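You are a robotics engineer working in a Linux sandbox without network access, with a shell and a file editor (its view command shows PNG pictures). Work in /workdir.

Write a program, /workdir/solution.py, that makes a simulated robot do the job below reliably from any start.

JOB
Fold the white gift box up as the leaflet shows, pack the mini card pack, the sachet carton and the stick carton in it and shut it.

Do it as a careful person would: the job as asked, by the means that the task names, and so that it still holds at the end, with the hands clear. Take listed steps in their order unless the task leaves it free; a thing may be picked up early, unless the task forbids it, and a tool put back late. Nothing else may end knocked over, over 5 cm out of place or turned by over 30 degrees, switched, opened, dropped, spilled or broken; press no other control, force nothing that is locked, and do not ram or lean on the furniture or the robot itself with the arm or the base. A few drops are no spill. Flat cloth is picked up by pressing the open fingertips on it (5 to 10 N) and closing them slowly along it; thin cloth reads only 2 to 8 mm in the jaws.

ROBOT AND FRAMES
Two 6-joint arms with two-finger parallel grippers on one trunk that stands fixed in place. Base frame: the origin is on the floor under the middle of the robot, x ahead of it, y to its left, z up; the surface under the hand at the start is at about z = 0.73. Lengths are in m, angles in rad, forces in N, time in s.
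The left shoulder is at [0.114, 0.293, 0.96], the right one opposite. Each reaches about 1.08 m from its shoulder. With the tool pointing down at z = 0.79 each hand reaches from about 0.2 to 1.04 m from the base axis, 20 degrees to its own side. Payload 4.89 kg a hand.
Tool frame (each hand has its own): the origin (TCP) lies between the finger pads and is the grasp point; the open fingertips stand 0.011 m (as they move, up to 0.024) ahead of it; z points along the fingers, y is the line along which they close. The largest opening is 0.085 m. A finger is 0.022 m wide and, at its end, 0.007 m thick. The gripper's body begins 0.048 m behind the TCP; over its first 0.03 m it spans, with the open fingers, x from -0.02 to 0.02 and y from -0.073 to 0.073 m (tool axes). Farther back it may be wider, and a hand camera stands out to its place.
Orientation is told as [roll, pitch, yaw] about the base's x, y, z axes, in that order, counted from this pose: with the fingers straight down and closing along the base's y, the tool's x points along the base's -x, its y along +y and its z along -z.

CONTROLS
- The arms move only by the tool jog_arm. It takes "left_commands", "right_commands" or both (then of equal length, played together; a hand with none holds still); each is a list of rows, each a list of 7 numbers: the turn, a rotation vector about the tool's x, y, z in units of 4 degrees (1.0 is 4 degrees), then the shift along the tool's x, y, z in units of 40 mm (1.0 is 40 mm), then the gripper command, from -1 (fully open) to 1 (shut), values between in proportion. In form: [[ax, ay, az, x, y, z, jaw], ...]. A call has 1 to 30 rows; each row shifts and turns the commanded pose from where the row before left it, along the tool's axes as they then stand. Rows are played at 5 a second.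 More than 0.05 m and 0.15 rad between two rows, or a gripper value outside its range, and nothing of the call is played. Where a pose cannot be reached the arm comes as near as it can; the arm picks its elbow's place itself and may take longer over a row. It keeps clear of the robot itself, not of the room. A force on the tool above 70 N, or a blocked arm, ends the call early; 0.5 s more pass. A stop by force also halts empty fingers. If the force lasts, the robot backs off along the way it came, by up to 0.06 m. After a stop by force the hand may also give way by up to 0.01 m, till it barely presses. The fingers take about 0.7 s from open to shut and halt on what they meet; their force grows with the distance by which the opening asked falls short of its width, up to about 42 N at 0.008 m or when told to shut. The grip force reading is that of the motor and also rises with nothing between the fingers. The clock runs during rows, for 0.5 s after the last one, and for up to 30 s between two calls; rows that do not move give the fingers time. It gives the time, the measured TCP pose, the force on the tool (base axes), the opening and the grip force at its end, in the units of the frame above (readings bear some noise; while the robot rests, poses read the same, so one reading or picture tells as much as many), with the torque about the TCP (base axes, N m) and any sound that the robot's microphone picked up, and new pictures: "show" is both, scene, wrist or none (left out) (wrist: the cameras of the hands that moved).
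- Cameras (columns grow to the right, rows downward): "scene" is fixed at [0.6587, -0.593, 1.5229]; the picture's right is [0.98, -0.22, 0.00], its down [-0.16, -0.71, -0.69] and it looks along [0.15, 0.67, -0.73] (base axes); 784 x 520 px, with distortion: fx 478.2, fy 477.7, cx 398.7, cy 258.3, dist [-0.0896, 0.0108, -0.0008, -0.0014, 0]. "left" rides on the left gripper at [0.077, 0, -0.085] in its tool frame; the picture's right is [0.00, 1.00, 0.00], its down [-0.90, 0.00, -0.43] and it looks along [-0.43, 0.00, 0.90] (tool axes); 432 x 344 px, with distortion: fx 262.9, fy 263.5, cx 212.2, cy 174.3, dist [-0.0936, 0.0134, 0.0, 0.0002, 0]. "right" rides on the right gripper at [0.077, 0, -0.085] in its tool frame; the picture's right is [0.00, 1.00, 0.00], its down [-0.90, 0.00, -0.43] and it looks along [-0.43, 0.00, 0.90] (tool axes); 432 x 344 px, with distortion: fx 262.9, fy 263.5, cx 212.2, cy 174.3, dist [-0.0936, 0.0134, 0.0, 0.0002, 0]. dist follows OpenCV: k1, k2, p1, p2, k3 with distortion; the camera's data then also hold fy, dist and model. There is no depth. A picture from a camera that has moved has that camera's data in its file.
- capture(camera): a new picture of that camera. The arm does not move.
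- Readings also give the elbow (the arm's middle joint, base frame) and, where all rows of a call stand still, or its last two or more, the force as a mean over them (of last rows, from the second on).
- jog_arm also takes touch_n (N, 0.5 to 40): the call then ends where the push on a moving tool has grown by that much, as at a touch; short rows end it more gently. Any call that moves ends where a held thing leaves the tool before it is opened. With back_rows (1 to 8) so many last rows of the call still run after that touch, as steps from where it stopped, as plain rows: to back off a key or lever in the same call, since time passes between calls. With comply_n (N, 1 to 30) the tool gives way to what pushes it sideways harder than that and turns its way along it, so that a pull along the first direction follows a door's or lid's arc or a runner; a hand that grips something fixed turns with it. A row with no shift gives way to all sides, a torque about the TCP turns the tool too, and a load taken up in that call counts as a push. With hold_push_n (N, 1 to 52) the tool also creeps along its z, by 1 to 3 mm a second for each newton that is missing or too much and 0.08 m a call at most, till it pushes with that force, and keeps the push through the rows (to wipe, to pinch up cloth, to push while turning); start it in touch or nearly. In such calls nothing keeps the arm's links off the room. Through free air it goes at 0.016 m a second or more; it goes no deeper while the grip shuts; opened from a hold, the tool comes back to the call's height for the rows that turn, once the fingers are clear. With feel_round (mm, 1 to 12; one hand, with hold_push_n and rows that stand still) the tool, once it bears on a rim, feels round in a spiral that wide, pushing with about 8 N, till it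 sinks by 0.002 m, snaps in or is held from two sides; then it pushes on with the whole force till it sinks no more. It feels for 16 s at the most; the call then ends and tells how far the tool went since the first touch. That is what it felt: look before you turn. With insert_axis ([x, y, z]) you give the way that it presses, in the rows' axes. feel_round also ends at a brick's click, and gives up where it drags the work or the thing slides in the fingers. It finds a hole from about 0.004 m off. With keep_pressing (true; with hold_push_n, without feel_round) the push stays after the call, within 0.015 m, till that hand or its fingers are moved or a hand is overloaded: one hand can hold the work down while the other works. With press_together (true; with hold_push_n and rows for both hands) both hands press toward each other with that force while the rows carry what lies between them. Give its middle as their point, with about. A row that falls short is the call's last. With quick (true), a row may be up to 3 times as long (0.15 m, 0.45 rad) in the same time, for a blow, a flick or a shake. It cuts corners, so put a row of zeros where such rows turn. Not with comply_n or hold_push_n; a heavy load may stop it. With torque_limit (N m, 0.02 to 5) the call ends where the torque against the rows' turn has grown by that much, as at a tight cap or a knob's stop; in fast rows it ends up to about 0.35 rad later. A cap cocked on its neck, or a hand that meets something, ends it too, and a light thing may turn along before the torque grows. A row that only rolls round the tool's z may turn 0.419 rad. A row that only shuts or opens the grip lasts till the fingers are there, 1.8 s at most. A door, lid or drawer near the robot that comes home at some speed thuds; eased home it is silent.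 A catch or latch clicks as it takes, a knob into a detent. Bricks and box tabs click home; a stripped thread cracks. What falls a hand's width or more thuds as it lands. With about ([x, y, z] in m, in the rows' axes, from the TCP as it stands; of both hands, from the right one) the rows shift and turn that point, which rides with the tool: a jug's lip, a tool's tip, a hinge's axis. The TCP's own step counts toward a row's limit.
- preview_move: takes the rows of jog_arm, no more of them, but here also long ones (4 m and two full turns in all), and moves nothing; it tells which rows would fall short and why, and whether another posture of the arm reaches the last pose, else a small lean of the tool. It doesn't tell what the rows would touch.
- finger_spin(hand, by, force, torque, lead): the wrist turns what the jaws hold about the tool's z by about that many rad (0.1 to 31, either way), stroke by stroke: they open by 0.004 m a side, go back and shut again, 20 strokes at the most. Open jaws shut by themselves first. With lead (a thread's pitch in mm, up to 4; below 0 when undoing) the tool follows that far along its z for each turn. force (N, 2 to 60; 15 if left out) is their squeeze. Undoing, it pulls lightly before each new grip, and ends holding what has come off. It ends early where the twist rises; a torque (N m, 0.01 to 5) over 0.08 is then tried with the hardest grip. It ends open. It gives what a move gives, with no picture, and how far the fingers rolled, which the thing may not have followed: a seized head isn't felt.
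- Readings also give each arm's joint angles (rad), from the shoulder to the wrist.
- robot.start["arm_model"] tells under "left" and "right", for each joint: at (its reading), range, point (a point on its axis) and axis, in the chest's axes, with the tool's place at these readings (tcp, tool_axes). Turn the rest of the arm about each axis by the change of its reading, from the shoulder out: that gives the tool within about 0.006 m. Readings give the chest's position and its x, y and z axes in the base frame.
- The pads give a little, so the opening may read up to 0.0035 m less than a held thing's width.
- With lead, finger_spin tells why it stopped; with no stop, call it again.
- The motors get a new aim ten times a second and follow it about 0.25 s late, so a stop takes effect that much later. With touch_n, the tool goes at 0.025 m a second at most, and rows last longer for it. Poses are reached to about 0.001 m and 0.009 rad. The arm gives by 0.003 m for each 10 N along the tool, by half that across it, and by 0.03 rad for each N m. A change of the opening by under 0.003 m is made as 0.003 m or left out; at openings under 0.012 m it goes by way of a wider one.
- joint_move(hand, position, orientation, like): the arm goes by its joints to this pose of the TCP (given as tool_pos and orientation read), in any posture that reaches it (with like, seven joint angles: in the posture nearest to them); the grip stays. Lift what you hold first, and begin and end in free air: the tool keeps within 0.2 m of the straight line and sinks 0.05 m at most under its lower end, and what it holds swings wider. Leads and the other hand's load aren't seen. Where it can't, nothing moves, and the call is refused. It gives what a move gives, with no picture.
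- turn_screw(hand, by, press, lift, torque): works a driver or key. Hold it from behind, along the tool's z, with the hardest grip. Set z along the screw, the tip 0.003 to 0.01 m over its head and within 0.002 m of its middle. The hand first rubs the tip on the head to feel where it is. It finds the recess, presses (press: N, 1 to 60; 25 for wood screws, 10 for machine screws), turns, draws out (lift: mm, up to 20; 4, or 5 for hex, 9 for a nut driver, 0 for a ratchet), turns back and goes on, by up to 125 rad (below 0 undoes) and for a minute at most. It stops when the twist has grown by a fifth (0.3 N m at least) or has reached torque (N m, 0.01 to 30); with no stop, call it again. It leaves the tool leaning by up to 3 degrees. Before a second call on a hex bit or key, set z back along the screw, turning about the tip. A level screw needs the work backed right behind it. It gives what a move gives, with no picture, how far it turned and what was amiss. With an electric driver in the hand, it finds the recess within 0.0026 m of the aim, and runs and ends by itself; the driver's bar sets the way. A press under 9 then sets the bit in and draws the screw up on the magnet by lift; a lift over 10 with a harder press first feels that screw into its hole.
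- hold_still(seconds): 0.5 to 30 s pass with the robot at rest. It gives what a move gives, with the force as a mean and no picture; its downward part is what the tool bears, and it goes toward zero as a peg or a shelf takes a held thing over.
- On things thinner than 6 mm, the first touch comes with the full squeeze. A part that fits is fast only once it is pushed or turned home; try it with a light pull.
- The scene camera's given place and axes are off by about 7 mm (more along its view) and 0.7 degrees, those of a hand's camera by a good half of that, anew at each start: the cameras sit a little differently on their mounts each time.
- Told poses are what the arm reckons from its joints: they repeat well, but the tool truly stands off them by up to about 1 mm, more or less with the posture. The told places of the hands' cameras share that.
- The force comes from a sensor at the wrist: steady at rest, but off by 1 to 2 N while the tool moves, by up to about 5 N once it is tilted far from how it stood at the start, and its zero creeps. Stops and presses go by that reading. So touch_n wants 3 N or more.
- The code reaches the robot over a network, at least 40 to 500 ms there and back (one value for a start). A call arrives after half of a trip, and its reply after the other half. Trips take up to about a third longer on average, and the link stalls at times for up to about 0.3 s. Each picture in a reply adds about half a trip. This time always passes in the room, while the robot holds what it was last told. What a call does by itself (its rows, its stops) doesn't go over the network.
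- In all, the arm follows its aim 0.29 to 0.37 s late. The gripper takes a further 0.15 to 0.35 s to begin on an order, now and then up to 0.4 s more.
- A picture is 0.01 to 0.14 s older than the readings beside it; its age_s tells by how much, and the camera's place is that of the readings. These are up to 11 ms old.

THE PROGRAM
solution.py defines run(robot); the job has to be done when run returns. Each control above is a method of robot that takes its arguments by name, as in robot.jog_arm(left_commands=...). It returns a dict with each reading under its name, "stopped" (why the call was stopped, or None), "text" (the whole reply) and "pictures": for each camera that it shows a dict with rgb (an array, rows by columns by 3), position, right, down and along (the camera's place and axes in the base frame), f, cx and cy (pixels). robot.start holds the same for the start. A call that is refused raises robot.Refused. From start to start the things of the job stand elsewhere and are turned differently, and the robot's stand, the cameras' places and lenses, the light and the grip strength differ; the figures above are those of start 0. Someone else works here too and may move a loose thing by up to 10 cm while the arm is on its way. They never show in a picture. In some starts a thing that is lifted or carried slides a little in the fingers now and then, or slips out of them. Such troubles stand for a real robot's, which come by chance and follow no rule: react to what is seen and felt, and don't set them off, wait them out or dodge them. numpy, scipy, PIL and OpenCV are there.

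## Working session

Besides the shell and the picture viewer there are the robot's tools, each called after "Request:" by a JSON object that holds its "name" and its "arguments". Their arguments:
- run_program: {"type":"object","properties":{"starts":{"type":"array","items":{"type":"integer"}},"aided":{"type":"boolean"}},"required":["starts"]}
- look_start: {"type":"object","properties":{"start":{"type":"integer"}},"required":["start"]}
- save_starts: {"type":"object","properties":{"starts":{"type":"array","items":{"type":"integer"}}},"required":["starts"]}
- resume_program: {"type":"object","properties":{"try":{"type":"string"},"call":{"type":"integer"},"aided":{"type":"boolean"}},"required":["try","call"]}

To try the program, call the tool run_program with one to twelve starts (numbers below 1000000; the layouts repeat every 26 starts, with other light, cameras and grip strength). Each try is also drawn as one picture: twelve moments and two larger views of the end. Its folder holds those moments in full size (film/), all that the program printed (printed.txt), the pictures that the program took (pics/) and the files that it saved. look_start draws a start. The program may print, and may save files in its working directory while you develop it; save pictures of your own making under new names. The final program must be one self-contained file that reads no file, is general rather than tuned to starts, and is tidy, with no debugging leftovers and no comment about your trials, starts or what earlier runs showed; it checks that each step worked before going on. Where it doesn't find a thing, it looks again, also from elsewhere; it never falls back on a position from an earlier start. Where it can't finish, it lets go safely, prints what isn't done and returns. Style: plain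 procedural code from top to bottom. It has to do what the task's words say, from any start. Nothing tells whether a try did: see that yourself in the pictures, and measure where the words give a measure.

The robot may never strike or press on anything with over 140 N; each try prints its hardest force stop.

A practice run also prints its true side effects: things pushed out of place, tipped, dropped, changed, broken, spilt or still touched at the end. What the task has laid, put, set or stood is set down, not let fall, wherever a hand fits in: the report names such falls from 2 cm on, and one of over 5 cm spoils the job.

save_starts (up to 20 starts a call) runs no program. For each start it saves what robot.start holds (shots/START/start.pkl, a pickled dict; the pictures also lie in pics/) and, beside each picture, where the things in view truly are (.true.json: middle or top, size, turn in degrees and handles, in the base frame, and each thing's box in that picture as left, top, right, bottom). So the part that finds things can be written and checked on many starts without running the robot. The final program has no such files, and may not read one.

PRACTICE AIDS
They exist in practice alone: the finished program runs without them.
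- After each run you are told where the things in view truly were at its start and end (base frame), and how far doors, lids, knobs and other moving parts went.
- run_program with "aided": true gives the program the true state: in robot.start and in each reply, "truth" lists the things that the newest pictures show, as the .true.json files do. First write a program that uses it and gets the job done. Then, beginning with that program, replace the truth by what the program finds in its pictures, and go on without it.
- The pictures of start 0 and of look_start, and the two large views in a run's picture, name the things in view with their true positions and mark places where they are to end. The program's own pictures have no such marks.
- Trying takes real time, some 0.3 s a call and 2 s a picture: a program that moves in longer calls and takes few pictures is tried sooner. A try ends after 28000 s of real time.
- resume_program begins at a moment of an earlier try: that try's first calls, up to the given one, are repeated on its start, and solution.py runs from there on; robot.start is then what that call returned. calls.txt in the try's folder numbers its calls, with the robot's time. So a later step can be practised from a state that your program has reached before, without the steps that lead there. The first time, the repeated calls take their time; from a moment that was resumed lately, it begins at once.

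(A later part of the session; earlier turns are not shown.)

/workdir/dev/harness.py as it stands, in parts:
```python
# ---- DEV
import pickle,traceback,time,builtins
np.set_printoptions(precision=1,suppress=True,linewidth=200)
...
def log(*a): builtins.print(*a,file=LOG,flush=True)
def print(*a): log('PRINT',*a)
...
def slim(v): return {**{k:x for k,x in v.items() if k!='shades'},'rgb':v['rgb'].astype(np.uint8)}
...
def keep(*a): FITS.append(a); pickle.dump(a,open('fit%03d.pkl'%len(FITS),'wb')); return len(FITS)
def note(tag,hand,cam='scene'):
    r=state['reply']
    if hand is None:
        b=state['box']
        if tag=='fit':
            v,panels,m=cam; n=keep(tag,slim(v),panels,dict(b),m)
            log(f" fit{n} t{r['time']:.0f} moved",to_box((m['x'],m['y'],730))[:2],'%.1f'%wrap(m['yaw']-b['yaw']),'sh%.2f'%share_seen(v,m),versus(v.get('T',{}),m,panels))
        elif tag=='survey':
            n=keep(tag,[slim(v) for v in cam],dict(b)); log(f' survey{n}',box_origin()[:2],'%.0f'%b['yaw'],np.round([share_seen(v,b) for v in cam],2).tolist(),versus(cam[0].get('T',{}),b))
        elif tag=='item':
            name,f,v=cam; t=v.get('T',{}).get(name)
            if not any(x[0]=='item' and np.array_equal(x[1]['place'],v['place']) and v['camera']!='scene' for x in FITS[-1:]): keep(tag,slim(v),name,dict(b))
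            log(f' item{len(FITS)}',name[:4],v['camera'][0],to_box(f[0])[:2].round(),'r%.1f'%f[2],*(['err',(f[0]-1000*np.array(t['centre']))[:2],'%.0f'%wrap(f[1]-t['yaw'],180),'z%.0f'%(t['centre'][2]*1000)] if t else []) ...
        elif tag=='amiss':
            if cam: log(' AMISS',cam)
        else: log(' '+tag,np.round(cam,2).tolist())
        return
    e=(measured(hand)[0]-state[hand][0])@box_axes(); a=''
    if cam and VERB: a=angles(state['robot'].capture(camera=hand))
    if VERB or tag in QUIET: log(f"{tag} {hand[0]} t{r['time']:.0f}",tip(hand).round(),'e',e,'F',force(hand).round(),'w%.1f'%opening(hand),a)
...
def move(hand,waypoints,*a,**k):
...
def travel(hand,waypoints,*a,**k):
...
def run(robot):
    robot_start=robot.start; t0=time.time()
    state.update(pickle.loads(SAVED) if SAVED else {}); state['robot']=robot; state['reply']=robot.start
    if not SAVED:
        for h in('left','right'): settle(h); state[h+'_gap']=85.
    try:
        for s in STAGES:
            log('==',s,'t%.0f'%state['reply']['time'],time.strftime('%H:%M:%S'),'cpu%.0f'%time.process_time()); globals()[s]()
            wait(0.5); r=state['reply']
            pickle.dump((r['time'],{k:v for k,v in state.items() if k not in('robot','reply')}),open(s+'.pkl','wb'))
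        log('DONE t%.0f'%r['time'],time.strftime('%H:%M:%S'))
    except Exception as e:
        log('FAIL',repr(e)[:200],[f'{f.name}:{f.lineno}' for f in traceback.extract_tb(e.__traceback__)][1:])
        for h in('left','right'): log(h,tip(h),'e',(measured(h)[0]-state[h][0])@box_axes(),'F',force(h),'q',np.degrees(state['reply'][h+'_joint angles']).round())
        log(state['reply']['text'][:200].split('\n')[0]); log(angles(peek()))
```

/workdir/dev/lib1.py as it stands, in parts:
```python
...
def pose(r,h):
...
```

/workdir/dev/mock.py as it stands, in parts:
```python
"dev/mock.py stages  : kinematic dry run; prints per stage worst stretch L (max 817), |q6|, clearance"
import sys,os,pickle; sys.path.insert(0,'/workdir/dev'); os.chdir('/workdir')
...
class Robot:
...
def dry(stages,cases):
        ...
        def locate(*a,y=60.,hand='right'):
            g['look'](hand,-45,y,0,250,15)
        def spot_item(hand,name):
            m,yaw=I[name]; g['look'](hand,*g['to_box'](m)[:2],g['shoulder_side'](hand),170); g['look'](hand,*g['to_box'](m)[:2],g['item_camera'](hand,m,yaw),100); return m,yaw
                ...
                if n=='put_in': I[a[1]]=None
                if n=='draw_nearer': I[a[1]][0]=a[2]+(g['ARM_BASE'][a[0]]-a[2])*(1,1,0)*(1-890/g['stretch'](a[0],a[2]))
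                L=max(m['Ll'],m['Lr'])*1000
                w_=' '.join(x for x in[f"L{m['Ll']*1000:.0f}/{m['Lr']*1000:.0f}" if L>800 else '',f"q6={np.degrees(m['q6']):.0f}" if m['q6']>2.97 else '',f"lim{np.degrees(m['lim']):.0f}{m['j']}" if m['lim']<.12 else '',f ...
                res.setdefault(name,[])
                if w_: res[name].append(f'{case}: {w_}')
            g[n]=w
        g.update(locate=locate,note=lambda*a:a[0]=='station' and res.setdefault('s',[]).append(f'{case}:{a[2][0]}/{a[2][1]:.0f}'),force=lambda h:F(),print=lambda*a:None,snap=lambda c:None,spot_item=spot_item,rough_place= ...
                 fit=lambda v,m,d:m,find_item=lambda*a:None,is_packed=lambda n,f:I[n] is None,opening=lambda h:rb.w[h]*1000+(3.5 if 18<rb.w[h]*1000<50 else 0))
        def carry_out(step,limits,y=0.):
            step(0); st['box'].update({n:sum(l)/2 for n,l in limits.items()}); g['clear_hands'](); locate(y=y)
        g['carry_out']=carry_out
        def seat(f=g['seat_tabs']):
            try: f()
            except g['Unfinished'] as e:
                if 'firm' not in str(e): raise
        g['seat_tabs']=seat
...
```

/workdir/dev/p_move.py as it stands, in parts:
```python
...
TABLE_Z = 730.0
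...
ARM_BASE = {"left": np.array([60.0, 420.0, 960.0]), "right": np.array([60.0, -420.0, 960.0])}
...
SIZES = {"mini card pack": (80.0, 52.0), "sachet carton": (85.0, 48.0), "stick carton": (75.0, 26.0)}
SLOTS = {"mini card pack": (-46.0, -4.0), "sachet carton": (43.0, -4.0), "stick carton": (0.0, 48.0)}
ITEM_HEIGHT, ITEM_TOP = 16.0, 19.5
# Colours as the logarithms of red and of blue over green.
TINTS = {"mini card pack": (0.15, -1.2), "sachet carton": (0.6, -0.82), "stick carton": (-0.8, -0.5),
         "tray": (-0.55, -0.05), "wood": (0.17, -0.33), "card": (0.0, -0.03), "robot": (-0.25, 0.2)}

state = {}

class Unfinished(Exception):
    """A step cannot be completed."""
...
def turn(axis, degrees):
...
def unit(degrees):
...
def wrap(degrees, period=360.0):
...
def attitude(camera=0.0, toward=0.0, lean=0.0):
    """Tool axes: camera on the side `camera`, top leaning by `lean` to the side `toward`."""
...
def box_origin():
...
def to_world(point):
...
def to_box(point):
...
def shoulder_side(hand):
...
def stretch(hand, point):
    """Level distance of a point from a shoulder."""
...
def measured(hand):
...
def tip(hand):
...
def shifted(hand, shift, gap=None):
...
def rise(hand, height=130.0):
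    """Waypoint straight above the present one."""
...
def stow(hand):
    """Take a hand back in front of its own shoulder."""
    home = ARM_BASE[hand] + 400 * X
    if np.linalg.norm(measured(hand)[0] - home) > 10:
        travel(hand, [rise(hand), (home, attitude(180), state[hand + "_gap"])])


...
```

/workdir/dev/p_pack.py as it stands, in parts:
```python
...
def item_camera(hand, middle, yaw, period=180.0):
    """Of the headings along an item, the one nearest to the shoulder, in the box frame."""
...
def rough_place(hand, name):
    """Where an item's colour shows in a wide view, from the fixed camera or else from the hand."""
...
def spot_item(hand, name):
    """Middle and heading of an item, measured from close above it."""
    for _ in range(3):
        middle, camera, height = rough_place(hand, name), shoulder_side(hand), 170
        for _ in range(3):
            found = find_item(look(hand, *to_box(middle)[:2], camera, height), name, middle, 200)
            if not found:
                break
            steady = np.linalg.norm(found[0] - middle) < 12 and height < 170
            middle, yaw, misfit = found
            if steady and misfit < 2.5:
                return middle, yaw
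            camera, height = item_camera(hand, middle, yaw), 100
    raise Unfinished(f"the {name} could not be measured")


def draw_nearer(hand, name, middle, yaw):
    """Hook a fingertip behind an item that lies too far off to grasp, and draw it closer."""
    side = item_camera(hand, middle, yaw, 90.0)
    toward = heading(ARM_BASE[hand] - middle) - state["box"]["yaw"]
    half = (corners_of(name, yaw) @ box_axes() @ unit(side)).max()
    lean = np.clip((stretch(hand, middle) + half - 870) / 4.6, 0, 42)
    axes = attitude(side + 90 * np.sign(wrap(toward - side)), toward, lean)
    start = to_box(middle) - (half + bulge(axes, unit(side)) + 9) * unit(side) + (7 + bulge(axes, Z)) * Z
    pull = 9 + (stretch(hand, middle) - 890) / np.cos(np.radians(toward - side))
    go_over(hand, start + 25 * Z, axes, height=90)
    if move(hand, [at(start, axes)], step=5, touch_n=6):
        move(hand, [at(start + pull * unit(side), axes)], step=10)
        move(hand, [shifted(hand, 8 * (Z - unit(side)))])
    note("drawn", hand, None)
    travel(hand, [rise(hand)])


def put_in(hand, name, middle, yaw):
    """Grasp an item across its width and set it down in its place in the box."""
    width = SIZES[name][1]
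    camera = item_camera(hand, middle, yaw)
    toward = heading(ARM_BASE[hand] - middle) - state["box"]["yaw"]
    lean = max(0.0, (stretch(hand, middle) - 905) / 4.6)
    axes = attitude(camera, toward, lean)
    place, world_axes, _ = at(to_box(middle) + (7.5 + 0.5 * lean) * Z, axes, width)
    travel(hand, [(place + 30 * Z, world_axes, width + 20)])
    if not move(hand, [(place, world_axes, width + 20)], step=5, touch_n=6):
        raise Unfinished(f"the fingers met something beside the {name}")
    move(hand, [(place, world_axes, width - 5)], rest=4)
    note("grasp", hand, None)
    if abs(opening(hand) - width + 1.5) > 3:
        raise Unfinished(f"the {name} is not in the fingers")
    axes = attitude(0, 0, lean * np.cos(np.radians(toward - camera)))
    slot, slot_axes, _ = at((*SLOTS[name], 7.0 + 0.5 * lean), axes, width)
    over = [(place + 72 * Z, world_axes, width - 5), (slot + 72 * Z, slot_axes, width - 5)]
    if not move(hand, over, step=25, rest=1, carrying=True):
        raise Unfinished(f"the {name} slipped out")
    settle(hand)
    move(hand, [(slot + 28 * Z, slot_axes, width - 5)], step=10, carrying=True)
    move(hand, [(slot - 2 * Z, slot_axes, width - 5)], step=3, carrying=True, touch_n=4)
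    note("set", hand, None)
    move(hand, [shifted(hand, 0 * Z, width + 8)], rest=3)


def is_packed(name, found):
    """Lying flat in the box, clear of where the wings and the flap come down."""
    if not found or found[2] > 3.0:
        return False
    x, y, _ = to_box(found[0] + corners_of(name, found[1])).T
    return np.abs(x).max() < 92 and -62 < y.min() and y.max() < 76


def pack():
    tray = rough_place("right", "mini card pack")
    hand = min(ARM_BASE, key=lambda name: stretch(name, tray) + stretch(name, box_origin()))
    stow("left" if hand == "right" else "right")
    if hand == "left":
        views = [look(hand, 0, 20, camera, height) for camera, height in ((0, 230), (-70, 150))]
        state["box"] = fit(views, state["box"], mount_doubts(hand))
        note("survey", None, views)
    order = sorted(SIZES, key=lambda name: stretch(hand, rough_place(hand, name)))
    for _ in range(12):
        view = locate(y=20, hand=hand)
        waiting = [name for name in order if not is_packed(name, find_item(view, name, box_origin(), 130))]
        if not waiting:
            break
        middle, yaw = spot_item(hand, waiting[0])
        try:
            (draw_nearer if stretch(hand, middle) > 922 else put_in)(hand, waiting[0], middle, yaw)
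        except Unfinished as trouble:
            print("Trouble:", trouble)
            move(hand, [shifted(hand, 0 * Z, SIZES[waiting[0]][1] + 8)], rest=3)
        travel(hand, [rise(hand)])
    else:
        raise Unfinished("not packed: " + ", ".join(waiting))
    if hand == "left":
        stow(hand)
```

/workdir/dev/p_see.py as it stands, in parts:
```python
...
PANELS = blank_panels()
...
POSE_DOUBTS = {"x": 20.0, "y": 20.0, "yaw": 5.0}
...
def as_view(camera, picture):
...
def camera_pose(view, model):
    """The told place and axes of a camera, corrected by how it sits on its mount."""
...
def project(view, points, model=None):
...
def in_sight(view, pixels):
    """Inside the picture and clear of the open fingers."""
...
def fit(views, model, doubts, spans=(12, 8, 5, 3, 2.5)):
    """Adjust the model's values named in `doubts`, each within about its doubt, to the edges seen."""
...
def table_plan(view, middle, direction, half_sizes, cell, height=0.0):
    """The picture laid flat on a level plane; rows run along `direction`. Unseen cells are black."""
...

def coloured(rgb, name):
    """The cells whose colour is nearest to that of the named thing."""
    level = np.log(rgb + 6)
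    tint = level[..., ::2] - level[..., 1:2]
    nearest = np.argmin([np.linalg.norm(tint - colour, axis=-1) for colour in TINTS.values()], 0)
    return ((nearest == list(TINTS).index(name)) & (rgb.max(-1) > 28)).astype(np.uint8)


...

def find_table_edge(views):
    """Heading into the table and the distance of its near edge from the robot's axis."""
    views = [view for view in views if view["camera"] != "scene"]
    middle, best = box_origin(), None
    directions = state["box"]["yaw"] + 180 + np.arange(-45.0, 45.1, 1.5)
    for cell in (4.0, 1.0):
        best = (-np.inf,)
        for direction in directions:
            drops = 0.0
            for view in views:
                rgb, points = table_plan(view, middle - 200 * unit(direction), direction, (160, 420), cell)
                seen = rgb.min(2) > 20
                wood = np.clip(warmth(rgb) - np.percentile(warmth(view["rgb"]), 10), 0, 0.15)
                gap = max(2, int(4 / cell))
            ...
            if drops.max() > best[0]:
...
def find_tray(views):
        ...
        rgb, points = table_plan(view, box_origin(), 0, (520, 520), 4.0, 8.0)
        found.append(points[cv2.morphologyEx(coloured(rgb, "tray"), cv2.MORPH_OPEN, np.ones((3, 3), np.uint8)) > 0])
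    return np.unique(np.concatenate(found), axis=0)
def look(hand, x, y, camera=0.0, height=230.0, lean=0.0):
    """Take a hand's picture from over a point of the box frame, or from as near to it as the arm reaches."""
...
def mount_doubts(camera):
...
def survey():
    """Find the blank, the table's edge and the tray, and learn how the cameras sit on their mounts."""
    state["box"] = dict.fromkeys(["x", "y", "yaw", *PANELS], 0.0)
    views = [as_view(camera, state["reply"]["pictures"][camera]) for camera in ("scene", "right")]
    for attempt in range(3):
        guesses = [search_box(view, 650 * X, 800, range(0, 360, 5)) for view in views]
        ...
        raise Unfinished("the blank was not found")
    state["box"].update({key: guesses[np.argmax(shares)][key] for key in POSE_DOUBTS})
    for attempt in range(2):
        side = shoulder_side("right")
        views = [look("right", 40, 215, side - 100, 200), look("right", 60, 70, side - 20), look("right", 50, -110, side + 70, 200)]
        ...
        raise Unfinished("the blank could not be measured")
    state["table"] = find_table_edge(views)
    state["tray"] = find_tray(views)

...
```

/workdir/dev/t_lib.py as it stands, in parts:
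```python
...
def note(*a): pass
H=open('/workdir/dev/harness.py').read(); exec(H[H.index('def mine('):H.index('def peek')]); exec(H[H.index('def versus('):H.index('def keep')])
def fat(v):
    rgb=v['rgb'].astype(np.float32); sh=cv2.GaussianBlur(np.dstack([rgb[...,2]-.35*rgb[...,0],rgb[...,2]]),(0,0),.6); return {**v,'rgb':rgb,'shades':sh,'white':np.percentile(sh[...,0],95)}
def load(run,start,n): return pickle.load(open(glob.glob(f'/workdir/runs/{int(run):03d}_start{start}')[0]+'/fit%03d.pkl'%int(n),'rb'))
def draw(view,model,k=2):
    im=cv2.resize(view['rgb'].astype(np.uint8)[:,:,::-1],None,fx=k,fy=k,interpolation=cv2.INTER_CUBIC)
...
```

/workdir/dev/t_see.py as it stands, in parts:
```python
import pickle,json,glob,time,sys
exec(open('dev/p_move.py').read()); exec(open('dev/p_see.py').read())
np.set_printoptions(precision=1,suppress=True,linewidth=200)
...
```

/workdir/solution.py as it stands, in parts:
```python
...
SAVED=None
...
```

View /workdir/dev/m1.png

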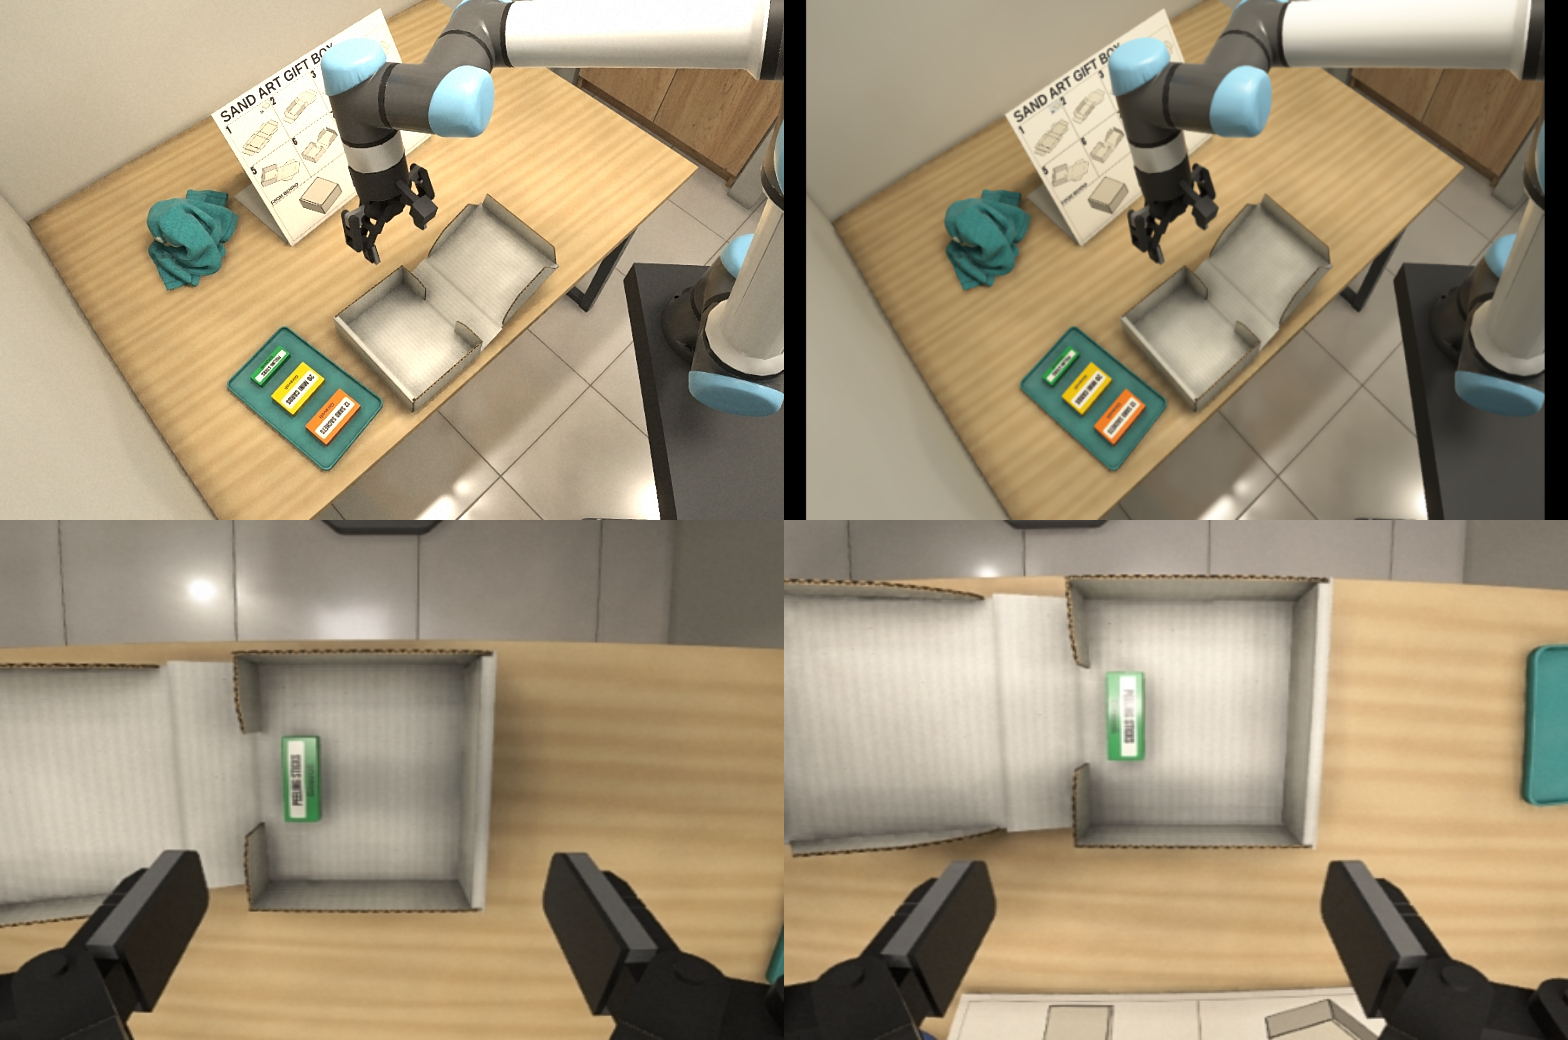

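```bash
cd /workdir; cat > /tmp/t.py <<'E'
exec(open('/workdir/dev/t_lib.py').read())
import os
def tint(rgb): l=np.log(rgb+6); return l[...,::2]-l[...,1:2]
R={k:[] for k in('white','wood','tray',*SIZES)}; H={}
for k in range(26):
    d=pickle.load(open(f'shots/{k}/start.pkl','rb')); T={}
    for f in glob.glob(f'shots/{k}/pics/*.true.json'):
        for t in json.load(open(f))['things']: T[t['name']]=t
    H[k]=(np.array(d['left_tool_pos'])*1000).round().astype(int).tolist()
    state['box']={}
    v=as_view('scene',d['pictures']['scene']); c=lambda n:np.array(T[n]['centre'])*1000
    w=np.median(tint(table_plan(v,c('white gift box'),0,(70,70),4.)[0]).reshape(-1,2),0); R['white'].append(w)
    r=tint(table_plan(v,c('white gift box'),0,(300,300),4.)[0]).reshape(-1,2)-w; r=r[(r[:,1]<-.15)&(r[:,0]>.03)&(r[:,1]>-.7)]; R['wood'].append(np.median(r,0))
    r=tint(table_plan(v,c('mini card pack'),0,(90,90),2.,4)[0]).reshape(-1,2)-w; R['tray'].append(np.median(r[(r[:,0]<-.25)&(r[:,1]>-.2)],0))
    for n in SIZES:
        r=tint(table_plan(v,c(n),T[n]['yaw'],np.array(SIZES[n])/2,1.,19.5)[0]).reshape(-1,2)-w; p=r@TINTS[n]; R[n].append(np.median(r[p>np.percentile(p,75)],0))
np.set_printoptions(precision=2)
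for k,v in R.items(): print(k,np.nanpercentile(v,[0,10,50,90,100],axis=0).T)
print(H)
E
python /tmp/t.py 2>&1 | grep -v Warn
```

```text
white [[-0.14 -0.    0.04  0.07  0.09]
 [-0.15 -0.13 -0.08 -0.04  0.04]]
wood [[ 0.12  0.12  0.13  0.14  0.14]
 [-0.24 -0.24 -0.23 -0.22 -0.21]]
tray [[-0.61 -0.58 -0.54 -0.47 -0.39]
 [-0.01  0.01  0.02  0.03  0.03]]
mini card pack [[ 0.03  0.11  0.15  0.16  0.16]
 [-1.72 -1.58 -1.42 -1.01 -0.63]]
sachet carton [[ 0.37  0.46  0.57  0.62  0.63]
 [-1.08 -0.96 -0.83 -0.5  -0.25]]
stick carton [[-1.38 -1.05 -0.87 -0.62 -0.26]
 [-0.57 -0.52 -0.44 -0.24 -0.03]]
{0: [443, 438, 1004], 1: [468, -76, 1055], 2: [646, 32, 971], 3: [556, 74, 1054], 4: [645, 47, 985], 5: [621, 435, 1023], 6: [540, 346, 1016], 7: [495, 444, 1041], 8: [502, 329, 985], 9: [556, 73, 1041], 10: [622, 406, 996], 11: [486, 421, 997], 12: [493, 419, 979], 13: [534, 380, 1009], 14: [415, 534, 1026], 15: [439, 348, 1047], 16: [576, 488, 1027], 17: [479, 434, 964], 18: [613, 416, 977], 19: [467, 448, 990], 20: [560, -21, 1011], 21: [515, 348, 965], 22: [550, 110, 1020], 23: [537, 436, 1010], 24: [530, 419, 1035], 25: [638, 403, 1031]}
```

```bash
cd /workdir; python - <<'E'
s=open('dev/p_see.py').read()
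a=s.index('def coloured'); b=s.index('def find_table_edge')
s=s[:a]+'''def tint_of(rgb):
    level = np.log(rgb + 6)
    return level[..., ::2] - level[..., 1:2]


def learn_white(view):
    """Take a camera's colour cast from the bare floor of the box."""
    rgb, _ = table_plan(view, box_origin(), 0, (60, 60), 4.0)
    seen = rgb[rgb.min(2) > 50]
    state["white"][view["camera"]] = np.median(tint_of(seen), 0) if len(seen) > 50 else np.zeros(2)


def coloured(view, rgb, name, palest=0.5):
    """The cells that have the hue of the named thing, with at least the share `palest` of its strength."""
    colours = np.array(list(TINTS.values()))
    along = (tint_of(rgb) - state["white"][view["camera"]]) @ colours.T / np.linalg.norm(colours, axis=1)
    mine = (along.argmax(-1) == list(TINTS).index(name)) & (along.max(-1) > palest * np.linalg.norm(TINTS[name]))
    return (mine & (rgb.max(-1) > 28)).astype(np.uint8)


def corners_of(name, yaw):
    return np.array([(sx, sy, 0) for sx in (-0.5, 0.5) for sy in (-0.5, 0.5)]) * (*SIZES[name], 0) @ turn(Z, yaw).T


def fit_item(view, name, spots):
    """Middle and heading of an item whose silhouette encloses the spots, and how badly it fits them."""
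    eye = camera_pose(view, state["box"])[0]
    ways = np.array([unit(degrees)[:2] for degrees in range(0, 360, 15)])
    extent = np.percentile(spots @ ways.T, 99.9, axis=0)
    shrink = (eye[2] - TABLE_Z - ITEM_TOP) / (eye[2] - TABLE_Z - ITEM_TOP + ITEM_HEIGHT)

    def misses(pose):
        top = corners_of(name, pose[2])[:, :2] + pose[:2]
        outline = np.vstack([top, eye[:2] + shrink * (top - eye[:2])])
        return (outline @ ways.T).max(0) - 1.5 - extent

    centre, sides, angle = cv2.minAreaRect(spots.astype(np.float32))
    result = least_squares(misses, [*centre, angle + 90 * (sides[0] < sides[1])], loss="soft_l1")
    return np.array([*result.x[:2], TABLE_Z]), result.x[2], np.abs(result.fun).mean()


def find_item(view, name, middle, reach):
    """The best fit of an item within reach of `middle`, or None. From close by it may be pale with glare."""
    cell, area = 1.0 if reach < 300 else 2.0, np.prod(SIZES[name])
    rgb, points = table_plan(view, middle, 0, (reach, reach), cell, ITEM_TOP)
    nearness = np.exp(-np.sum((points - middle)[..., :2] ** 2, -1) / (0.7 * reach) ** 2)
    fits = []
    for palest in (0.5, 0.35, 0.22) if reach < 300 else (0.5,):
        mask = coloured(view, rgb, name, palest)
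        _, labels, sizes, _ = cv2.connectedComponentsWithStats(mask)
        mask *= sizes[labels, cv2.CC_STAT_AREA] * cell ** 2 < 2.5 * area
        solid = cv2.morphologyEx(mask, cv2.MORPH_OPEN, np.ones((3, 3), np.uint8))
        _, labels = cv2.connectedComponents(cv2.dilate(solid, np.ones((int(16 / cell),) * 2, np.uint8)))
        patch = labels == np.bincount(labels[solid > 0], nearness[solid > 0], minlength=1).argmax()
        if np.sum(solid[patch]) * cell ** 2 > 0.1 * area:
            fits.append(fit_item(view, name, points[patch & (mask > 0)][:, :2]))
    found = min(fits, key=lambda one: one[2], default=None)
    note("item", None, (name, found, view))
    return found


'''+s[b:]
s=s.replace('coloured(rgb, "tray")','coloured(view, rgb, "tray")')
s=s.replace('''    state["table"] = find_table_edge(views)
''','''    learn_white(views[1])
    learn_white(overview)
    state["table"] = find_table_edge(views)
''')
s=s.replace('''    state["box"].update({key: guesses[np.argmax(shares)][key] for key in POSE_DOUBTS})
''','''    state["box"].update({key: guesses[np.argmax(shares)][key] for key in POSE_DOUBTS})
    overview = views[0]
''')
s=s.replace('''    state["box"] = dict.fromkeys(["x", "y", "yaw", *PANELS], 0.0)
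''','''    state["box"] = dict.fromkeys(["x", "y", "yaw", *PANELS], 0.0)
    state["white"] = {}
''')
open('dev/p_see.py','w').write(s)
s=open('dev/p_move.py').read()
a=s.index('# Colours as'); b=s.index('state = {}')
s=s[:a]+'''# Colours as the logarithms of red and of blue over green, counted from the white card's.
TINTS = {"mini card pack": (0.15, -1.42), "sachet carton": (0.57, -0.83), "stick carton": (-0.87, -0.44),
         "tray": (-0.54, 0.02), "robot": (-0.27, 0.27), "purple": (0.5, 0.3)}

'''+s[b:]
open('dev/p_move.py','w').write(s)
s=open('dev/harness.py').read().replace("name,f,v=cam; t=","name,f,v=cam; f=f or (box_origin(),0,99); t="); open('dev/harness.py','w').write(s)
E
cat > dev/t_items.py <<'E'
"t_items run [start]: refit items in all saved hand views"
exec(open('/workdir/dev/t_lib.py').read())
for d in sorted(glob.glob(f'/workdir/runs/{int(sys.argv[1]):03d}_start'+(sys.argv[2] if len(sys.argv)>2 else '*'))):
    out=[]; state['white']={}
    for f in sorted(glob.glob(d+'/fit*.pkl')):
        a=pickle.load(open(f,'rb'))
        if a[0]=='survey':
            state['box']=a[2]
            for v in a[1][::-1]: learn_white(fat(v))
            continue
        v=fat(a[1]); state['box']=a[3]; o=''
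        for n in SIZES:
            t=v.get('T',{}).get(n)
            if not t or (a[0]=='item' and n!=a[2]): continue
            c=np.array(t['centre'])*1000
            if a[0]=='fit' and np.linalg.norm(c-box_origin())>100: continue
            far=v['camera']=='scene' or v['place'][2]>1120
            r=find_item(v,n,box_origin() if far else c+(12,-9,0),700 if far else 110)
            o+=' %s%s'%(n[:2],'-' if not r else '%.1f(%.0f,%.0f)'%(r[2],np.linalg.norm((r[0]-c)[:2]),wrap(r[1]-t['yaw'],180)))
        if o: out.append(f"{int(f[-7:-4])}{v['camera'][0].upper() if far else a[0][0]}{o}")
    print(d[-8:],' | '.join(out[:int(sys.argv[3]) if len(sys.argv)>3 else 99]))
E
python dev/t_items.py 42 '*' 24
```

```text
_start20 18S mi10.3(12,5)
_start22 16R mi11.1(22,-6) | 17R mi11.0(21,-6) | 18S sa11.4(15,-20) | 19R st1.1(0,2) | 21R st0.8(2,-1) | 22i st0.6(1,-1) | 23i st0.6(2,-0) | 24f st0.4(2,0) | 25S st1.8(1,0) | 26i st0.5(2,-1) | 27i st0.5(2,0) | 28f st0.4(2,0) | 29S st2.0(0,-1) | 30i st0.5(2,-0) | 31i st0.5(2,0) | 32f st0.4(2,1)
2_start7 16S mi9.9(14,5) | 18S mi9.9(13,5) | 19S sa2.8(3,2) | 20S st0.9(3,1) | 22S st0.5(3,1) | 23i st0.5(0,-0) | 24i st0.7(1,-0) | 25f st0.4(1,0) | 26i st0.4(1,0) | 27L st11.7(16,0) | 28i st0.4(0,1) | 29i st0.4(1,-1) | 30f st0.4(2,1) | 31i st0.4(2,1) | 32L st12.8(16,0) | 33i st0.3(1,1) | 34i st0.5(2,1) | 35f st0.6(1,-0) | 36i st0.6(1,-0) | 37L st11.5(15,1) | 38i st0.4(1,1) | 39i st0.5(2,-1) | 40f st0.4(1,1) | 41i st0.4(1,1)
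```

```bash
cd /workdir; python - <<'E'
s=open('dev/p_move.py').read()
s=s.replace('''    home = ARM_BASE[hand] + 400 * X
    if np.linalg.norm(measured(hand)[0] - home) > 10:
        travel(hand, [rise(hand), (home, attitude(180), state[hand + "_gap"])])''','''    direction = state["table"][0] - 15
    home = ARM_BASE[hand] + 380 * unit(direction)
    if np.linalg.norm(measured(hand)[0] - home) > 10:
        travel(hand, [rise(hand), (home, attitude(direction + 180), state[hand + "_gap"])])''')
open('dev/p_move.py','w').write(s)
s=open('dev/p_pack.py').read()
s=s.replace('''        note("survey", None, views)
''','''        learn_white(views[0])
        note("survey", None, views)
''')
s=s.replace("name, middle, 200)","name, middle, 130)")
s=s.replace("find_item(view, name, box_origin(), 130)","find_item(view, name, to_world((*SLOTS[name], 0)), 130)")
open('dev/p_pack.py','w').write(s)
s=open('dev/mock.py').read().replace("fit=lambda v,m,d:m,","fit=lambda v,m,d:m,learn_white=lambda v:0,"); open('dev/mock.py','w').write(s)
s=open('dev/harness.py').read().replace("    if not SAVED:\n","    if SAVED and 'white' not in state: state['white']={'right':np.array([.03,-.06]),'scene':np.array([.04,-.08])}\n    if not SAVED:\n"); open('dev/harness.py','w').write(s)
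s=open('dev/mk').read().replace("d=glob.glob(f'runs/{int(a[1]):03d}_*')[0]","d=glob.glob(f'runs/{int(a[1]):03d}_start'+o.get('s','*'))[0]"); open('dev/mk','w').write(s)
E
dev/mk2 0,1,2,7e626 20,22,4,9 | grep -E '^(stow|put|draw|close)'; dev/mk pack,shut_box 42 lift_lid s=22
```

```text
draw_nearer 22: L0/809 | 4: L0/807
resume 042_start22 ['218', '627.6', 's', 'hold_still']
```

Request:
{"name": "resume_program", "arguments": {"try": "042_start22", "call": 218, "aided": true}}

```text
start 22: the program ran to its end; ended at 916 s after 163 calls; force stops 0; side effects: none; picture: runs/043_start22/film.png
truly, at the start (base frame, m): white gift box middle [0.756, -0.331, 0.731], turned 134.0 degrees; mini card pack middle [0.932, -0.037, 0.742], turned -39.0 degrees; white gift box inside top [0.755, -0.332, 0.733], turned 134.0 degrees; sachet carton middle [0.983, 0.025, 0.742], turned -40.0 degrees; stick carton middle [0.89, -0.088, 0.742], turned -38.0 degrees; white gift box right back ear middle [0.588, -0.312, 0.731], turned to 0.0 degrees (shut 90.0, open 0.0); white gift box right lid wing middle [0.515, -0.398, 0.731], turned to 0.0 degrees (shut 90.0, open 0.0); white gift box back wall middle [0.677, -0.408, 0.731], turned to -0.0 degrees (shut 90.0, open 0.0); white gift box lid middle [0.601, -0.481, 0.731], turned to 0.0 degrees (shut 90.0, open 0.0); white gift box right side middle [0.666, -0.237, 0.731], turned to 0.0 degrees (shut 90.0, open 0.0); white gift box lid flap middle [0.528, -0.551, 0.731], turned to 0.0 degrees (shut 90.0, open 0.0); white gift box left back ear middle [0.77, -0.5, 0.731], turned to 0.0 degrees (shut 90.0, open 0.0); white gift box left lid wing middle [0.681, -0.569, 0.731], turned to 0.0 degrees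 (shut 90.0, open 0.0); white gift box right front ear middle [0.743, -0.162, 0.731], turned to -0.0 degrees (shut 90.0, open 0.0); white gift box front wall middle [0.836, -0.254, 0.731], turned to -0.0 degrees (shut 90.0, open 0.0); white gift box left side middle [0.847, -0.425, 0.731], turned to 0.0 degrees (shut 90.0, open 0.0)
truly, at the end (base frame, m): white gift box middle [0.673, -0.303, 0.731], turned 135.0 degrees; mini card pack middle [0.709, -0.33, 0.741], turned -45.0 degrees; white gift box inside top [0.672, -0.304, 0.733], turned 135.0 degrees; sachet carton middle [0.985, 0.028, 0.742], turned -40.0 degrees; stick carton middle [0.644, -0.33, 0.746], turned -49.0 degrees; white gift box wall top middle [0.728, -0.247, 0.789], turned to 91.2 degrees (shut 90.0, open 0.0); white gift box left side middle [0.745, -0.374, 0.761], turned to 90.4 degrees (shut 90.0, open 0.0); white gift box inner wall middle [0.725, -0.25, 0.761], turned to 88.1 degrees (shut 90.0, open 0.0); white gift box front wall middle [0.73, -0.245, 0.761], turned to 89.5 degrees (shut 90.0, open 0.0); white gift box left back ear middle [0.669, -0.409, 0.76], turned to 90.7 degrees (shut 90.0, open 0.0); white gift box back wall middle [0.596, -0.38, 0.742], turned to 20.3 degrees (shut 90.0, open 0.0); white gift box right back ear middle [0.568, -0.306, 0.761], turned to 93.4 degrees (shut 90.0, open 0.0); white gift box right side middle [0.601, -0.231, 0.761], turned to 89.6 degrees (shut 90.0, open 0.0); white gift box left lid wing middle [0.596, -0.514, 0.8], turned to 95.3 degrees (shut 90.0, open 0.0); white gift box lid middle [0.526, -0.45, 0.777], turned to -0.7 degrees (shut 90.0, open 0.0); white gift box right lid wing middle [0.462, -0.381, 0.8], turned to 95.7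 degrees (shut 90.0, open 0.0)
truly, parts that move: white gift box right back ear turns from 90 (shut) to 0 (open) degrees: 0 at the start, -44.3 to 159.9 on the way, 93.4 at the end; white gift box right lid wing turns from 90 (shut) to 0 (open) degrees: 0 at the start, 0 to 161.6 on the way, 95.7 at the end; white gift box back wall turns from 90 (shut) to 0 (open) degrees: -0 at the start, -0.1 to 57.1 on the way, 20.3 at the end; white gift box lid turns from 90 (shut) to 0 (open) degrees: 0 at the start, -0.7 to 5.8 on the way, -0.7 at the end; white gift box right side turns from 90 (shut) to 0 (open) degrees: 0 at the start, 0 to 151 on the way, 89.6 at the end; white gift box lid flap turns from 90 (shut) to 0 (open) degrees: 0 at the start, 0 to 131.5 on the way, 77.3 at the end; white gift box left back ear turns from 90 (shut) to 0 (open) degrees: 0 at the start, -52.6 to 155.9 on the way, 90.7 at the end; white gift box left lid wing turns from 90 (shut) to 0 (open) degrees: 0 at the start, 0 to 160.9 on the way, 95.3 at the end
```

```bash
cd /workdir; dev/last 1 . 150 | head -90
```

```text
#### runs/043_start22
== pack t628 04:47:26 cpu1
 item1 mini s [0 0] r99.0 err [-258.3 -264] 39 z742
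 item2 mini r [3 -347] r11.2 err [-15.1 -16.3] -6 z742
 item3 mini s [0 0] r99.0 err [-258.3 -264] 39 z742
 item4 mini r [2 -347] r11.1 err [-14.5 -16.4] -6 z742
 item5 sach s [11 -434] r11.7 err [-10.8 -11.1] -5 z742
 item6 stic s [-29 -298] r18.7 err [14.6 -22.6] 38 z742
 item7 stic r [-3 -304] r1.1 err [0 0.1] 2 z742
 fit8 t645 moved [-0.1 -0.1] -0.1 sh0.93 err [0.8 -2] 0.1 wt:86/91 iw:94/88
 item9 stic r [0 0] r99.0 err [-216.1 -213] 38 z742
 item9 mini r [0 0] r99.0 err [-258.1 -264] 39 z742
 item9 sach r [42 -125] r20.6 err [-250.8 -208.3] -9 z742
 item10 stic s [-28 -297] r18.3 err [13.8 -22.6] 38 z742
 item11 stic r [-3 -304] r1.2 err [0.4 0.1] 2 z742
 item12 stic r [-2 -305] r0.5 err [0.7 1.4] -1 z742
 item13 stic r [-3 -305] r0.6 err [1.4 0.5] -0 z742
grasp r t663 [-4 -305 8] e [-0.5 0.1 0.3] F [1 -0 0] w25.5 
 stop r [-1 48 7] F [0 -1 1] stopped in row 10 (right hand): the force on the tool changed by as mu
set r t673 [-1 48 7] e [0 0 0] F [0 -1 1] w25.5 
 fit14 t679 moved [-0 0.3] 0.1 sh0.92 err [0.7 -1.7] 0.1 wt:86/91 iw:94/88
 item15 stic r [1 46] r0.4 err [0.7 0.8] 1 z741
 item15 mini r [0 0] r99.0 err [-258.3 -264.3] 39 z742
 item15 sach r [31 -139] r20.6 err [-233.2 -206.4] -44 z742
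 item16 mini s [0 0] r99.0 err [-258.3 -264.3] 39 z742
 item17 mini r [2 -346] r11.3 err [-15.8 -18.1] -6 z742
 item18 mini r [4 -372] r0.6 err [1.1 2] -0 z742
 item19 mini r [4 -371] r2.0 err [0.5 1.3] -2 z742
drawn r t699 [2 -341 19] e [0.3 0.7 -0.1] F [-0 0 -0] w0.0 
 fit20 t706 moved [-0.1 -0.2] 0.0 sh0.93 err [0.6 -1.9] 0.1 wt:86/91 iw:94/88
 item21 stic r [1 46] r0.5 err [1 1] 1 z741
 item21 mini r [0 0] r99.0 err [-206.1 -205.2] 39 z742
 item21 sach r [31 -139] r20.7 err [-233 -206.3] -44 z742
 item22 mini s [0 0] r99.0 err [-206.1 -205.2] 39 z742
 item23 mini r [-3 -269] r10.9 err [-14.5 -16.5] -6 z742
 item24 mini r [-1 -292] r0.6 err [0.4 1.1] -1 z742
 item25 mini r [-2 -292] r0.5 err [1.4 0.4] -0 z742
grasp r t728 [-2 -292 9] e [0.1 0.5 0.5] F [-0 1 2] w54.9 
PRINT Trouble: the mini card pack is not in the fingers
 fit26 t735 moved [0.1 0] -0.1 sh0.93 err [0.7 -1.9] 0.0 wt:86/91 iw:94/88
 item27 stic r [1 46] r0.4 err [0.8 0.9] 1 z741
 item27 mini r [0 0] r99.0 err [-208.2 -207.2] 39 z742
 item27 sach r [36 -130] r21.3 err [-245.1 -212.1] -27 z742
 item28 mini s [0 0] r99.0 err [-208.2 -207.2] 39 z742
 item29 mini r [-2 -272] r11.0 err [-14.2 -16.1] -6 z742
 item30 mini r [-0 -295] r0.6 err [0.4 1.3] -1 z742
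 item31 mini r [-1 -295] r0.5 err [1.3 1] -0 z742
grasp r t753 [-1 -295 12] e [-0 -0.1 4.2] F [0 1 7] w52.0 
 stop r [-46 -4 11] F [-0 0 1] stopped in row 10 (right hand): the force on the tool changed by as mu
set r t762 [-46 -4 11] e [0 0 0] F [-0 0 1] w52.0 
 fit32 t767 moved [-0 0.2] 0.0 sh0.92 err [0.7 -1.7] 0.1 wt:86/91 iw:94/88
 item33 stic r [0 46] r0.4 err [1.3 0.7] 1 z741
 item33 mini r [-48 -5] r3.5 err [2 -1.8] 2 z741
 item33 sach r [31 -139] r20.8 err [-235.5 -209] -53 z742
 item34 mini s [-45 10] r11.8 err [-10.4 -10.2] -0 z741
 item35 mini r [-45 -6] r0.6 err [0.2 1.1] 0 z741
 item36 mini r [-45 -6] r0.5 err [1 0.9] 1 z741
 stop r [-46 -7 18] F [0 -1 0] stopped in row 7 (right hand): the force on the tool changed by as muc
PRINT Trouble: the fingers met something beside the mini card pack
 fit37 t786 moved [0.2 -0.1] 0.0 sh0.92 err [0.8 -1.7] 0.1 wt:86/91 iw:94/88 fwg:90/95
 item38 stic r [1 47] r0.4 err [0.7 1.7] 1 z741
 item38 mini r [-49 -5] r4.2 err [2.8 -2.8] 2 z741
 item38 sach r [31 -139] r21.0 err [-235.6 -208.8] -53 z742
 item39 mini s [-45 10] r11.5 err [-10.5 -10] 0 z741
 item40 mini r [-45 -6] r0.7 err [0.2 1.2] 1 z741
 item41 mini r [-45 -6] r0.5 err [1.1 1.2] 1 z741
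 stop r [-46 -6 18] F [0 0 1] stopped in row 7 (right hand): the force on the tool changed by as muc
PRINT Trouble: the fingers met something beside the mini card pack
 fit42 t805 moved [-0.3 -0.4] 0.0 sh0.93 err [0.6 -2.1] 0.1 wt:86/91 iw:94/88 fwg:90/95
 item43 stic r [1 35] r2.3 err [0.4 1.3] 4 z746
 item43 mini r [-48 -5] r3.8 err [2.7 -1.8] 2 z741
 item43 sach r [42 -125] r20.7 err [-252.6 -211.4] -9 z742
 item44 mini s [-45 11] r12.1 err [-11 -10.8] -0 z741
 item45 mini r [-45 -6] r0.7 err [0.7 1.5] 1 z741
 item46 mini r [-45 -6] r0.5 err [1.1 1.4] 1 z741
 stop r [-45 -6 28] F [-1 -1 1] stopped in row 5 (right hand): the force on the tool changed by as muc
PRINT Trouble: the fingers met something beside the mini card pack
 fit47 t824 moved [-0.3 0.5] 0.0 sh0.92 err [0.3 -1.5] 0.1 wt:86/91 iw:94/88 fwg:90/95
 item48 stic r [1 38] r2.4 err [0.3 0.9] 4 z746
 item48 mini r [-47 -5] r3.4 err [1.7 -1.6] 2 z741
 item48 sach r [31 -139] r20.7 err [-235 -209.8] -44 z742
 item49 mini s [-44 10] r11.7 err [-10.7 -9.9] 0 z741
 item50 mini r [-44 -6] r0.6 err [0.4 1.4] 0 z741
 item51 mini r [-45 -7] r0.5 err [1.3 1.4] 1 z741
 stop r [-45 -7 28] F [-0 -1 1] stopped in row 6 (right hand): the force on the tool changed by as muc
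PRINT Trouble: the fingers met something beside the mini card pack
 fit52 t842 moved [0.5 -0.2] -0.0 sh0.93 err [0.7 -1.8] 0.1 wt:86/91 iw:94/88 fwg:90/95
 item53 stic r [1 39] r2.3 err [0.8 0.8] 4 z746
 item53 mini r [-47 -5] r3.3 err [1.2 -0.6] 2 z741
 item53 sach r [31 -139] r20.6 err [-235.2 -209.3] -44 z742
```

```bash
cd /workdir; python - <<'E'
s=open('dev/p_pack.py').read()
a=s.index('def spot_item'); b=s.index('def draw_nearer')
s=s[:a]+'''def spot_item(hand, name, middle):
    """Middle and heading of an item, measured from close above it; `middle` is where it was last seen."""
    for attempt in range(3):
        camera, height = shoulder_side(hand) + (0, 50, -50)[attempt], 170
        for _ in range(3):
            found = find_item(look(hand, *to_box(middle)[:2], camera, height), name, middle, 130)
            if not found or found[2] > 16:
                break
            steady = np.linalg.norm(found[0] - middle) < 12 and height < 170
            middle, yaw, misfit = found
            if steady and misfit < 2.5:
                return middle, yaw
            camera, height = item_camera(hand, middle, yaw) if attempt == 0 else camera, 100
        middle = rough_place(hand, name)
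    raise Unfinished(f"the {name} could not be measured")


'''+s[b:]
s=s.replace("pull = 9 + (stretch(hand, middle) - 890) /","pull = 9 + (stretch(hand, middle) - 912) /")
s=s.replace("width + 20","width + 14")
s=s.replace('''    note("drawn", hand, None)
    travel(hand, [rise(hand)])
''','''    note("drawn", hand, None)
''')
a=s.index('def is_packed')
s=s[:a]+'''def is_packed(view, name):
    """In the box, clear of where the wings and the flap come down."""
    found = find_item(view, name, to_world((*SLOTS[name], 0)), 130)
    if not found or found[2] > 6:
        return False
    x, y, _ = to_box(found[0] + corners_of(name, found[1])).T
    return np.abs(x).max() < 93 and -64 < y.min() and y.max() < 77


def pack():
    places = {name: rough_place("right", name) for name in SIZES}
    hand = min(ARM_BASE, key=lambda name: stretch(name, places["mini card pack"]) + stretch(name, box_origin()))
    stow("left" if hand == "right" else "right")
    if hand == "left":
        views = [look(hand, 0, 20, camera, height) for camera, height in ((0, 230), (-70, 150))]
        state["box"] = fit(views, state["box"], mount_doubts(hand))
        learn_white(views[0])
        note("survey", None, views)
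    waiting = order = sorted(SIZES, key=lambda name: stretch(hand, places[name]))
    for _ in range(12):
        name = waiting[0]
        places[name], yaw = spot_item(hand, name, places[name])
        try:
            (draw_nearer if stretch(hand, places[name]) > 922 else put_in)(hand, name, places[name], yaw)
        except Unfinished as trouble:
            print("Trouble:", trouble)
            move(hand, [shifted(hand, 0 * Z, SIZES[name][1] + 8)], rest=3)
        places[name] = to_world(tip(hand) * (1, 1, 0))
        locate(y=20, hand=hand)
        view = look(hand, -35, 10, 0, 165, 15)
        waiting = [name for name in order if not is_packed(view, name)]
        if not waiting:
            break
    else:
        raise Unfinished("not packed: " + ", ".join(waiting))
    if hand == "left":
        stow(hand)
'''
open('dev/p_pack.py','w').write(s)
s=open('dev/p_move.py').read().replace('"stick carton": (0.0, 48.0)','"stick carton": (0.0, 54.0)').replace('(-46.0, -4.0)','(-44.0, -4.0)'); open('dev/p_move.py','w').write(s)
s=open('dev/mock.py').read().replace("def spot_item(hand,name):","def spot_item(hand,name,_):").replace("is_packed=lambda n,f:I[n] is None","is_packed=lambda v,n:I[n] is None").replace("1-890/","1-912/"); open('dev/mock.py','w').write(s)
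s=open('dev/harness.py').read().replace("name,f,v=cam; f=f or (box_origin(),0,99); t=v.get('T',{}).get(name)\n","name,f,v=cam; t=v.get('T',{}).get(name)\n            if not f or f[2]>16:\n                if t and in_sight(v,project(v,1000*np.array(t['centre']))) and sys._getframe(2).f_code.co_name!='is_packed': log(' item',name[:4],v['camera'][0],'none',keep(tag,slim(v),name,dict(b)))\n                return\n").replace("import pickle,","import sys,pickle,"); open('dev/harness.py','w').write(s)
E
dev/mk2 0,2,3 22,4,9 | grep -E '^(stow|put|draw|close)'; dev/mk pack,shut_box 42 lift_lid s=22
```

```text
put_in 2: L0/803 | 2: L0/803 | 3: L0/803
put_in 22: L0/803 | 22: L0/803 | 4: L0/803 | 4: L0/803 | 9: L0/803 | 9: L0/803
draw_nearer 22: L0/809 | 4: L0/807
resume 042_start22 ['218', '627.6', 's', 'hold_still']
```

Request:
{"name": "resume_program", "arguments": {"try": "042_start22", "call": 218, "aided": true}}

```text
start 22: the program ran to its end; ended at 748 s after 66 calls; force stops 0; side effects: none; picture: runs/044_start22/film.png
truly, at the start (base frame, m): white gift box middle [0.756, -0.331, 0.731], turned 134.0 degrees; mini card pack middle [0.932, -0.037, 0.742], turned -39.0 degrees; white gift box inside top [0.755, -0.332, 0.733], turned 134.0 degrees; sachet carton middle [0.983, 0.025, 0.742], turned -40.0 degrees; stick carton middle [0.89, -0.088, 0.742], turned -38.0 degrees; white gift box right back ear middle [0.588, -0.312, 0.731], turned to 0.0 degrees (shut 90.0, open 0.0); white gift box right lid wing middle [0.515, -0.398, 0.731], turned to 0.0 degrees (shut 90.0, open 0.0); white gift box back wall middle [0.677, -0.408, 0.731], turned to -0.0 degrees (shut 90.0, open 0.0); white gift box lid middle [0.601, -0.481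, 0.731], turned to 0.0 degrees (shut 90.0, open 0.0); white gift box right side middle [0.666, -0.237, 0.731], turned to 0.0 degrees (shut 90.0, open 0.0); white gift box lid flap middle [0.528, -0.551, 0.731], turned to 0.0 degrees (shut 90.0, open 0.0); white gift box left back ear middle [0.77, -0.5, 0.731], turned to 0.0 degrees (shut 90.0, open 0.0); white gift box left lid wing middle [0.681, -0.569, 0.731], turned to 0.0 degrees (shut 90.0, open 0.0); white gift box right front ear middle [0.743, -0.162, 0.731], turned to -0.0 degrees (shut 90.0, open 0.0); white gift box front wall middle [0.836, -0.254, 0.731], turned to -0.0 degrees (shut 90.0, open 0.0); white gift box left side middle [0.847, -0.425, 0.731], turned to 0.0 degrees (shut 90.0, open 0.0)
truly, at the end (base frame, m): white gift box middle [0.673, -0.303, 0.731], turned 135.0 degrees; sachet carton middle [0.983, 0.025, 0.742], turned -40.0 degrees; gift tray middle [0.94, -0.027, 0.736], turned -39.0 degrees; white gift box wall top middle [0.728, -0.247, 0.789], turned to 91.2 degrees (shut 90.0, open 0.0); white gift box front wall middle [0.731, -0.245, 0.761], turned to 89.5 degrees (shut 90.0, open 0.0); white gift box right side middle [0.601, -0.231, 0.761], turned to 89.6 degrees (shut 90.0, open 0.0); white gift box left side middle [0.745, -0.374, 0.761], turned to 90.4 degrees (shut 90.0, open 0.0); white gift box right back ear middle [0.568, -0.306, 0.761], turned to 93.4 degrees (shut 90.0, open 0.0); white gift box left back ear middle [0.669, -0.408, 0.76], turned to 90.8 degrees (shut 90.0, open 0.0)
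truly, parts that move: white gift box right back ear turns from 90 (shut) to 0 (open) degrees: 0 at the start, 0 to 93.4 on the way, 93.4 at the end; white gift box right lid wing turns from 90 (shut) to 0 (open) degrees: 0 at the start, 0 to 95.7 on the way, 95.7 at the end; white gift box back wall turns from 90 (shut) to 0 (open) degrees: -0 at the start, -0 to 20.4 on the way, 20.4 at the end; white gift box lid turns from 90 (shut) to 0 (open) degrees: 0 at the start, -0.6 to 0 on the way, -0.6 at the end; white gift box right side turns from 90 (shut) to 0 (open) degrees: 0 at the start, 0 to 89.6 on the way, 89.6 at the end; white gift box lid flap turns from 90 (shut) to 0 (open) degrees: 0 at the start, 0 to 77.3 on the way, 77.3 at the end; white gift box left back ear turns from 90 (shut) to 0 (open) degrees: 0 at the start, 0 to 90.8 on the way, 90.8 at the end; white gift box left lid wing turns from 90 (shut) to 0 (open) degrees: 0 at the start, 0 to 95.3 on the way, 95.3 at the end
```

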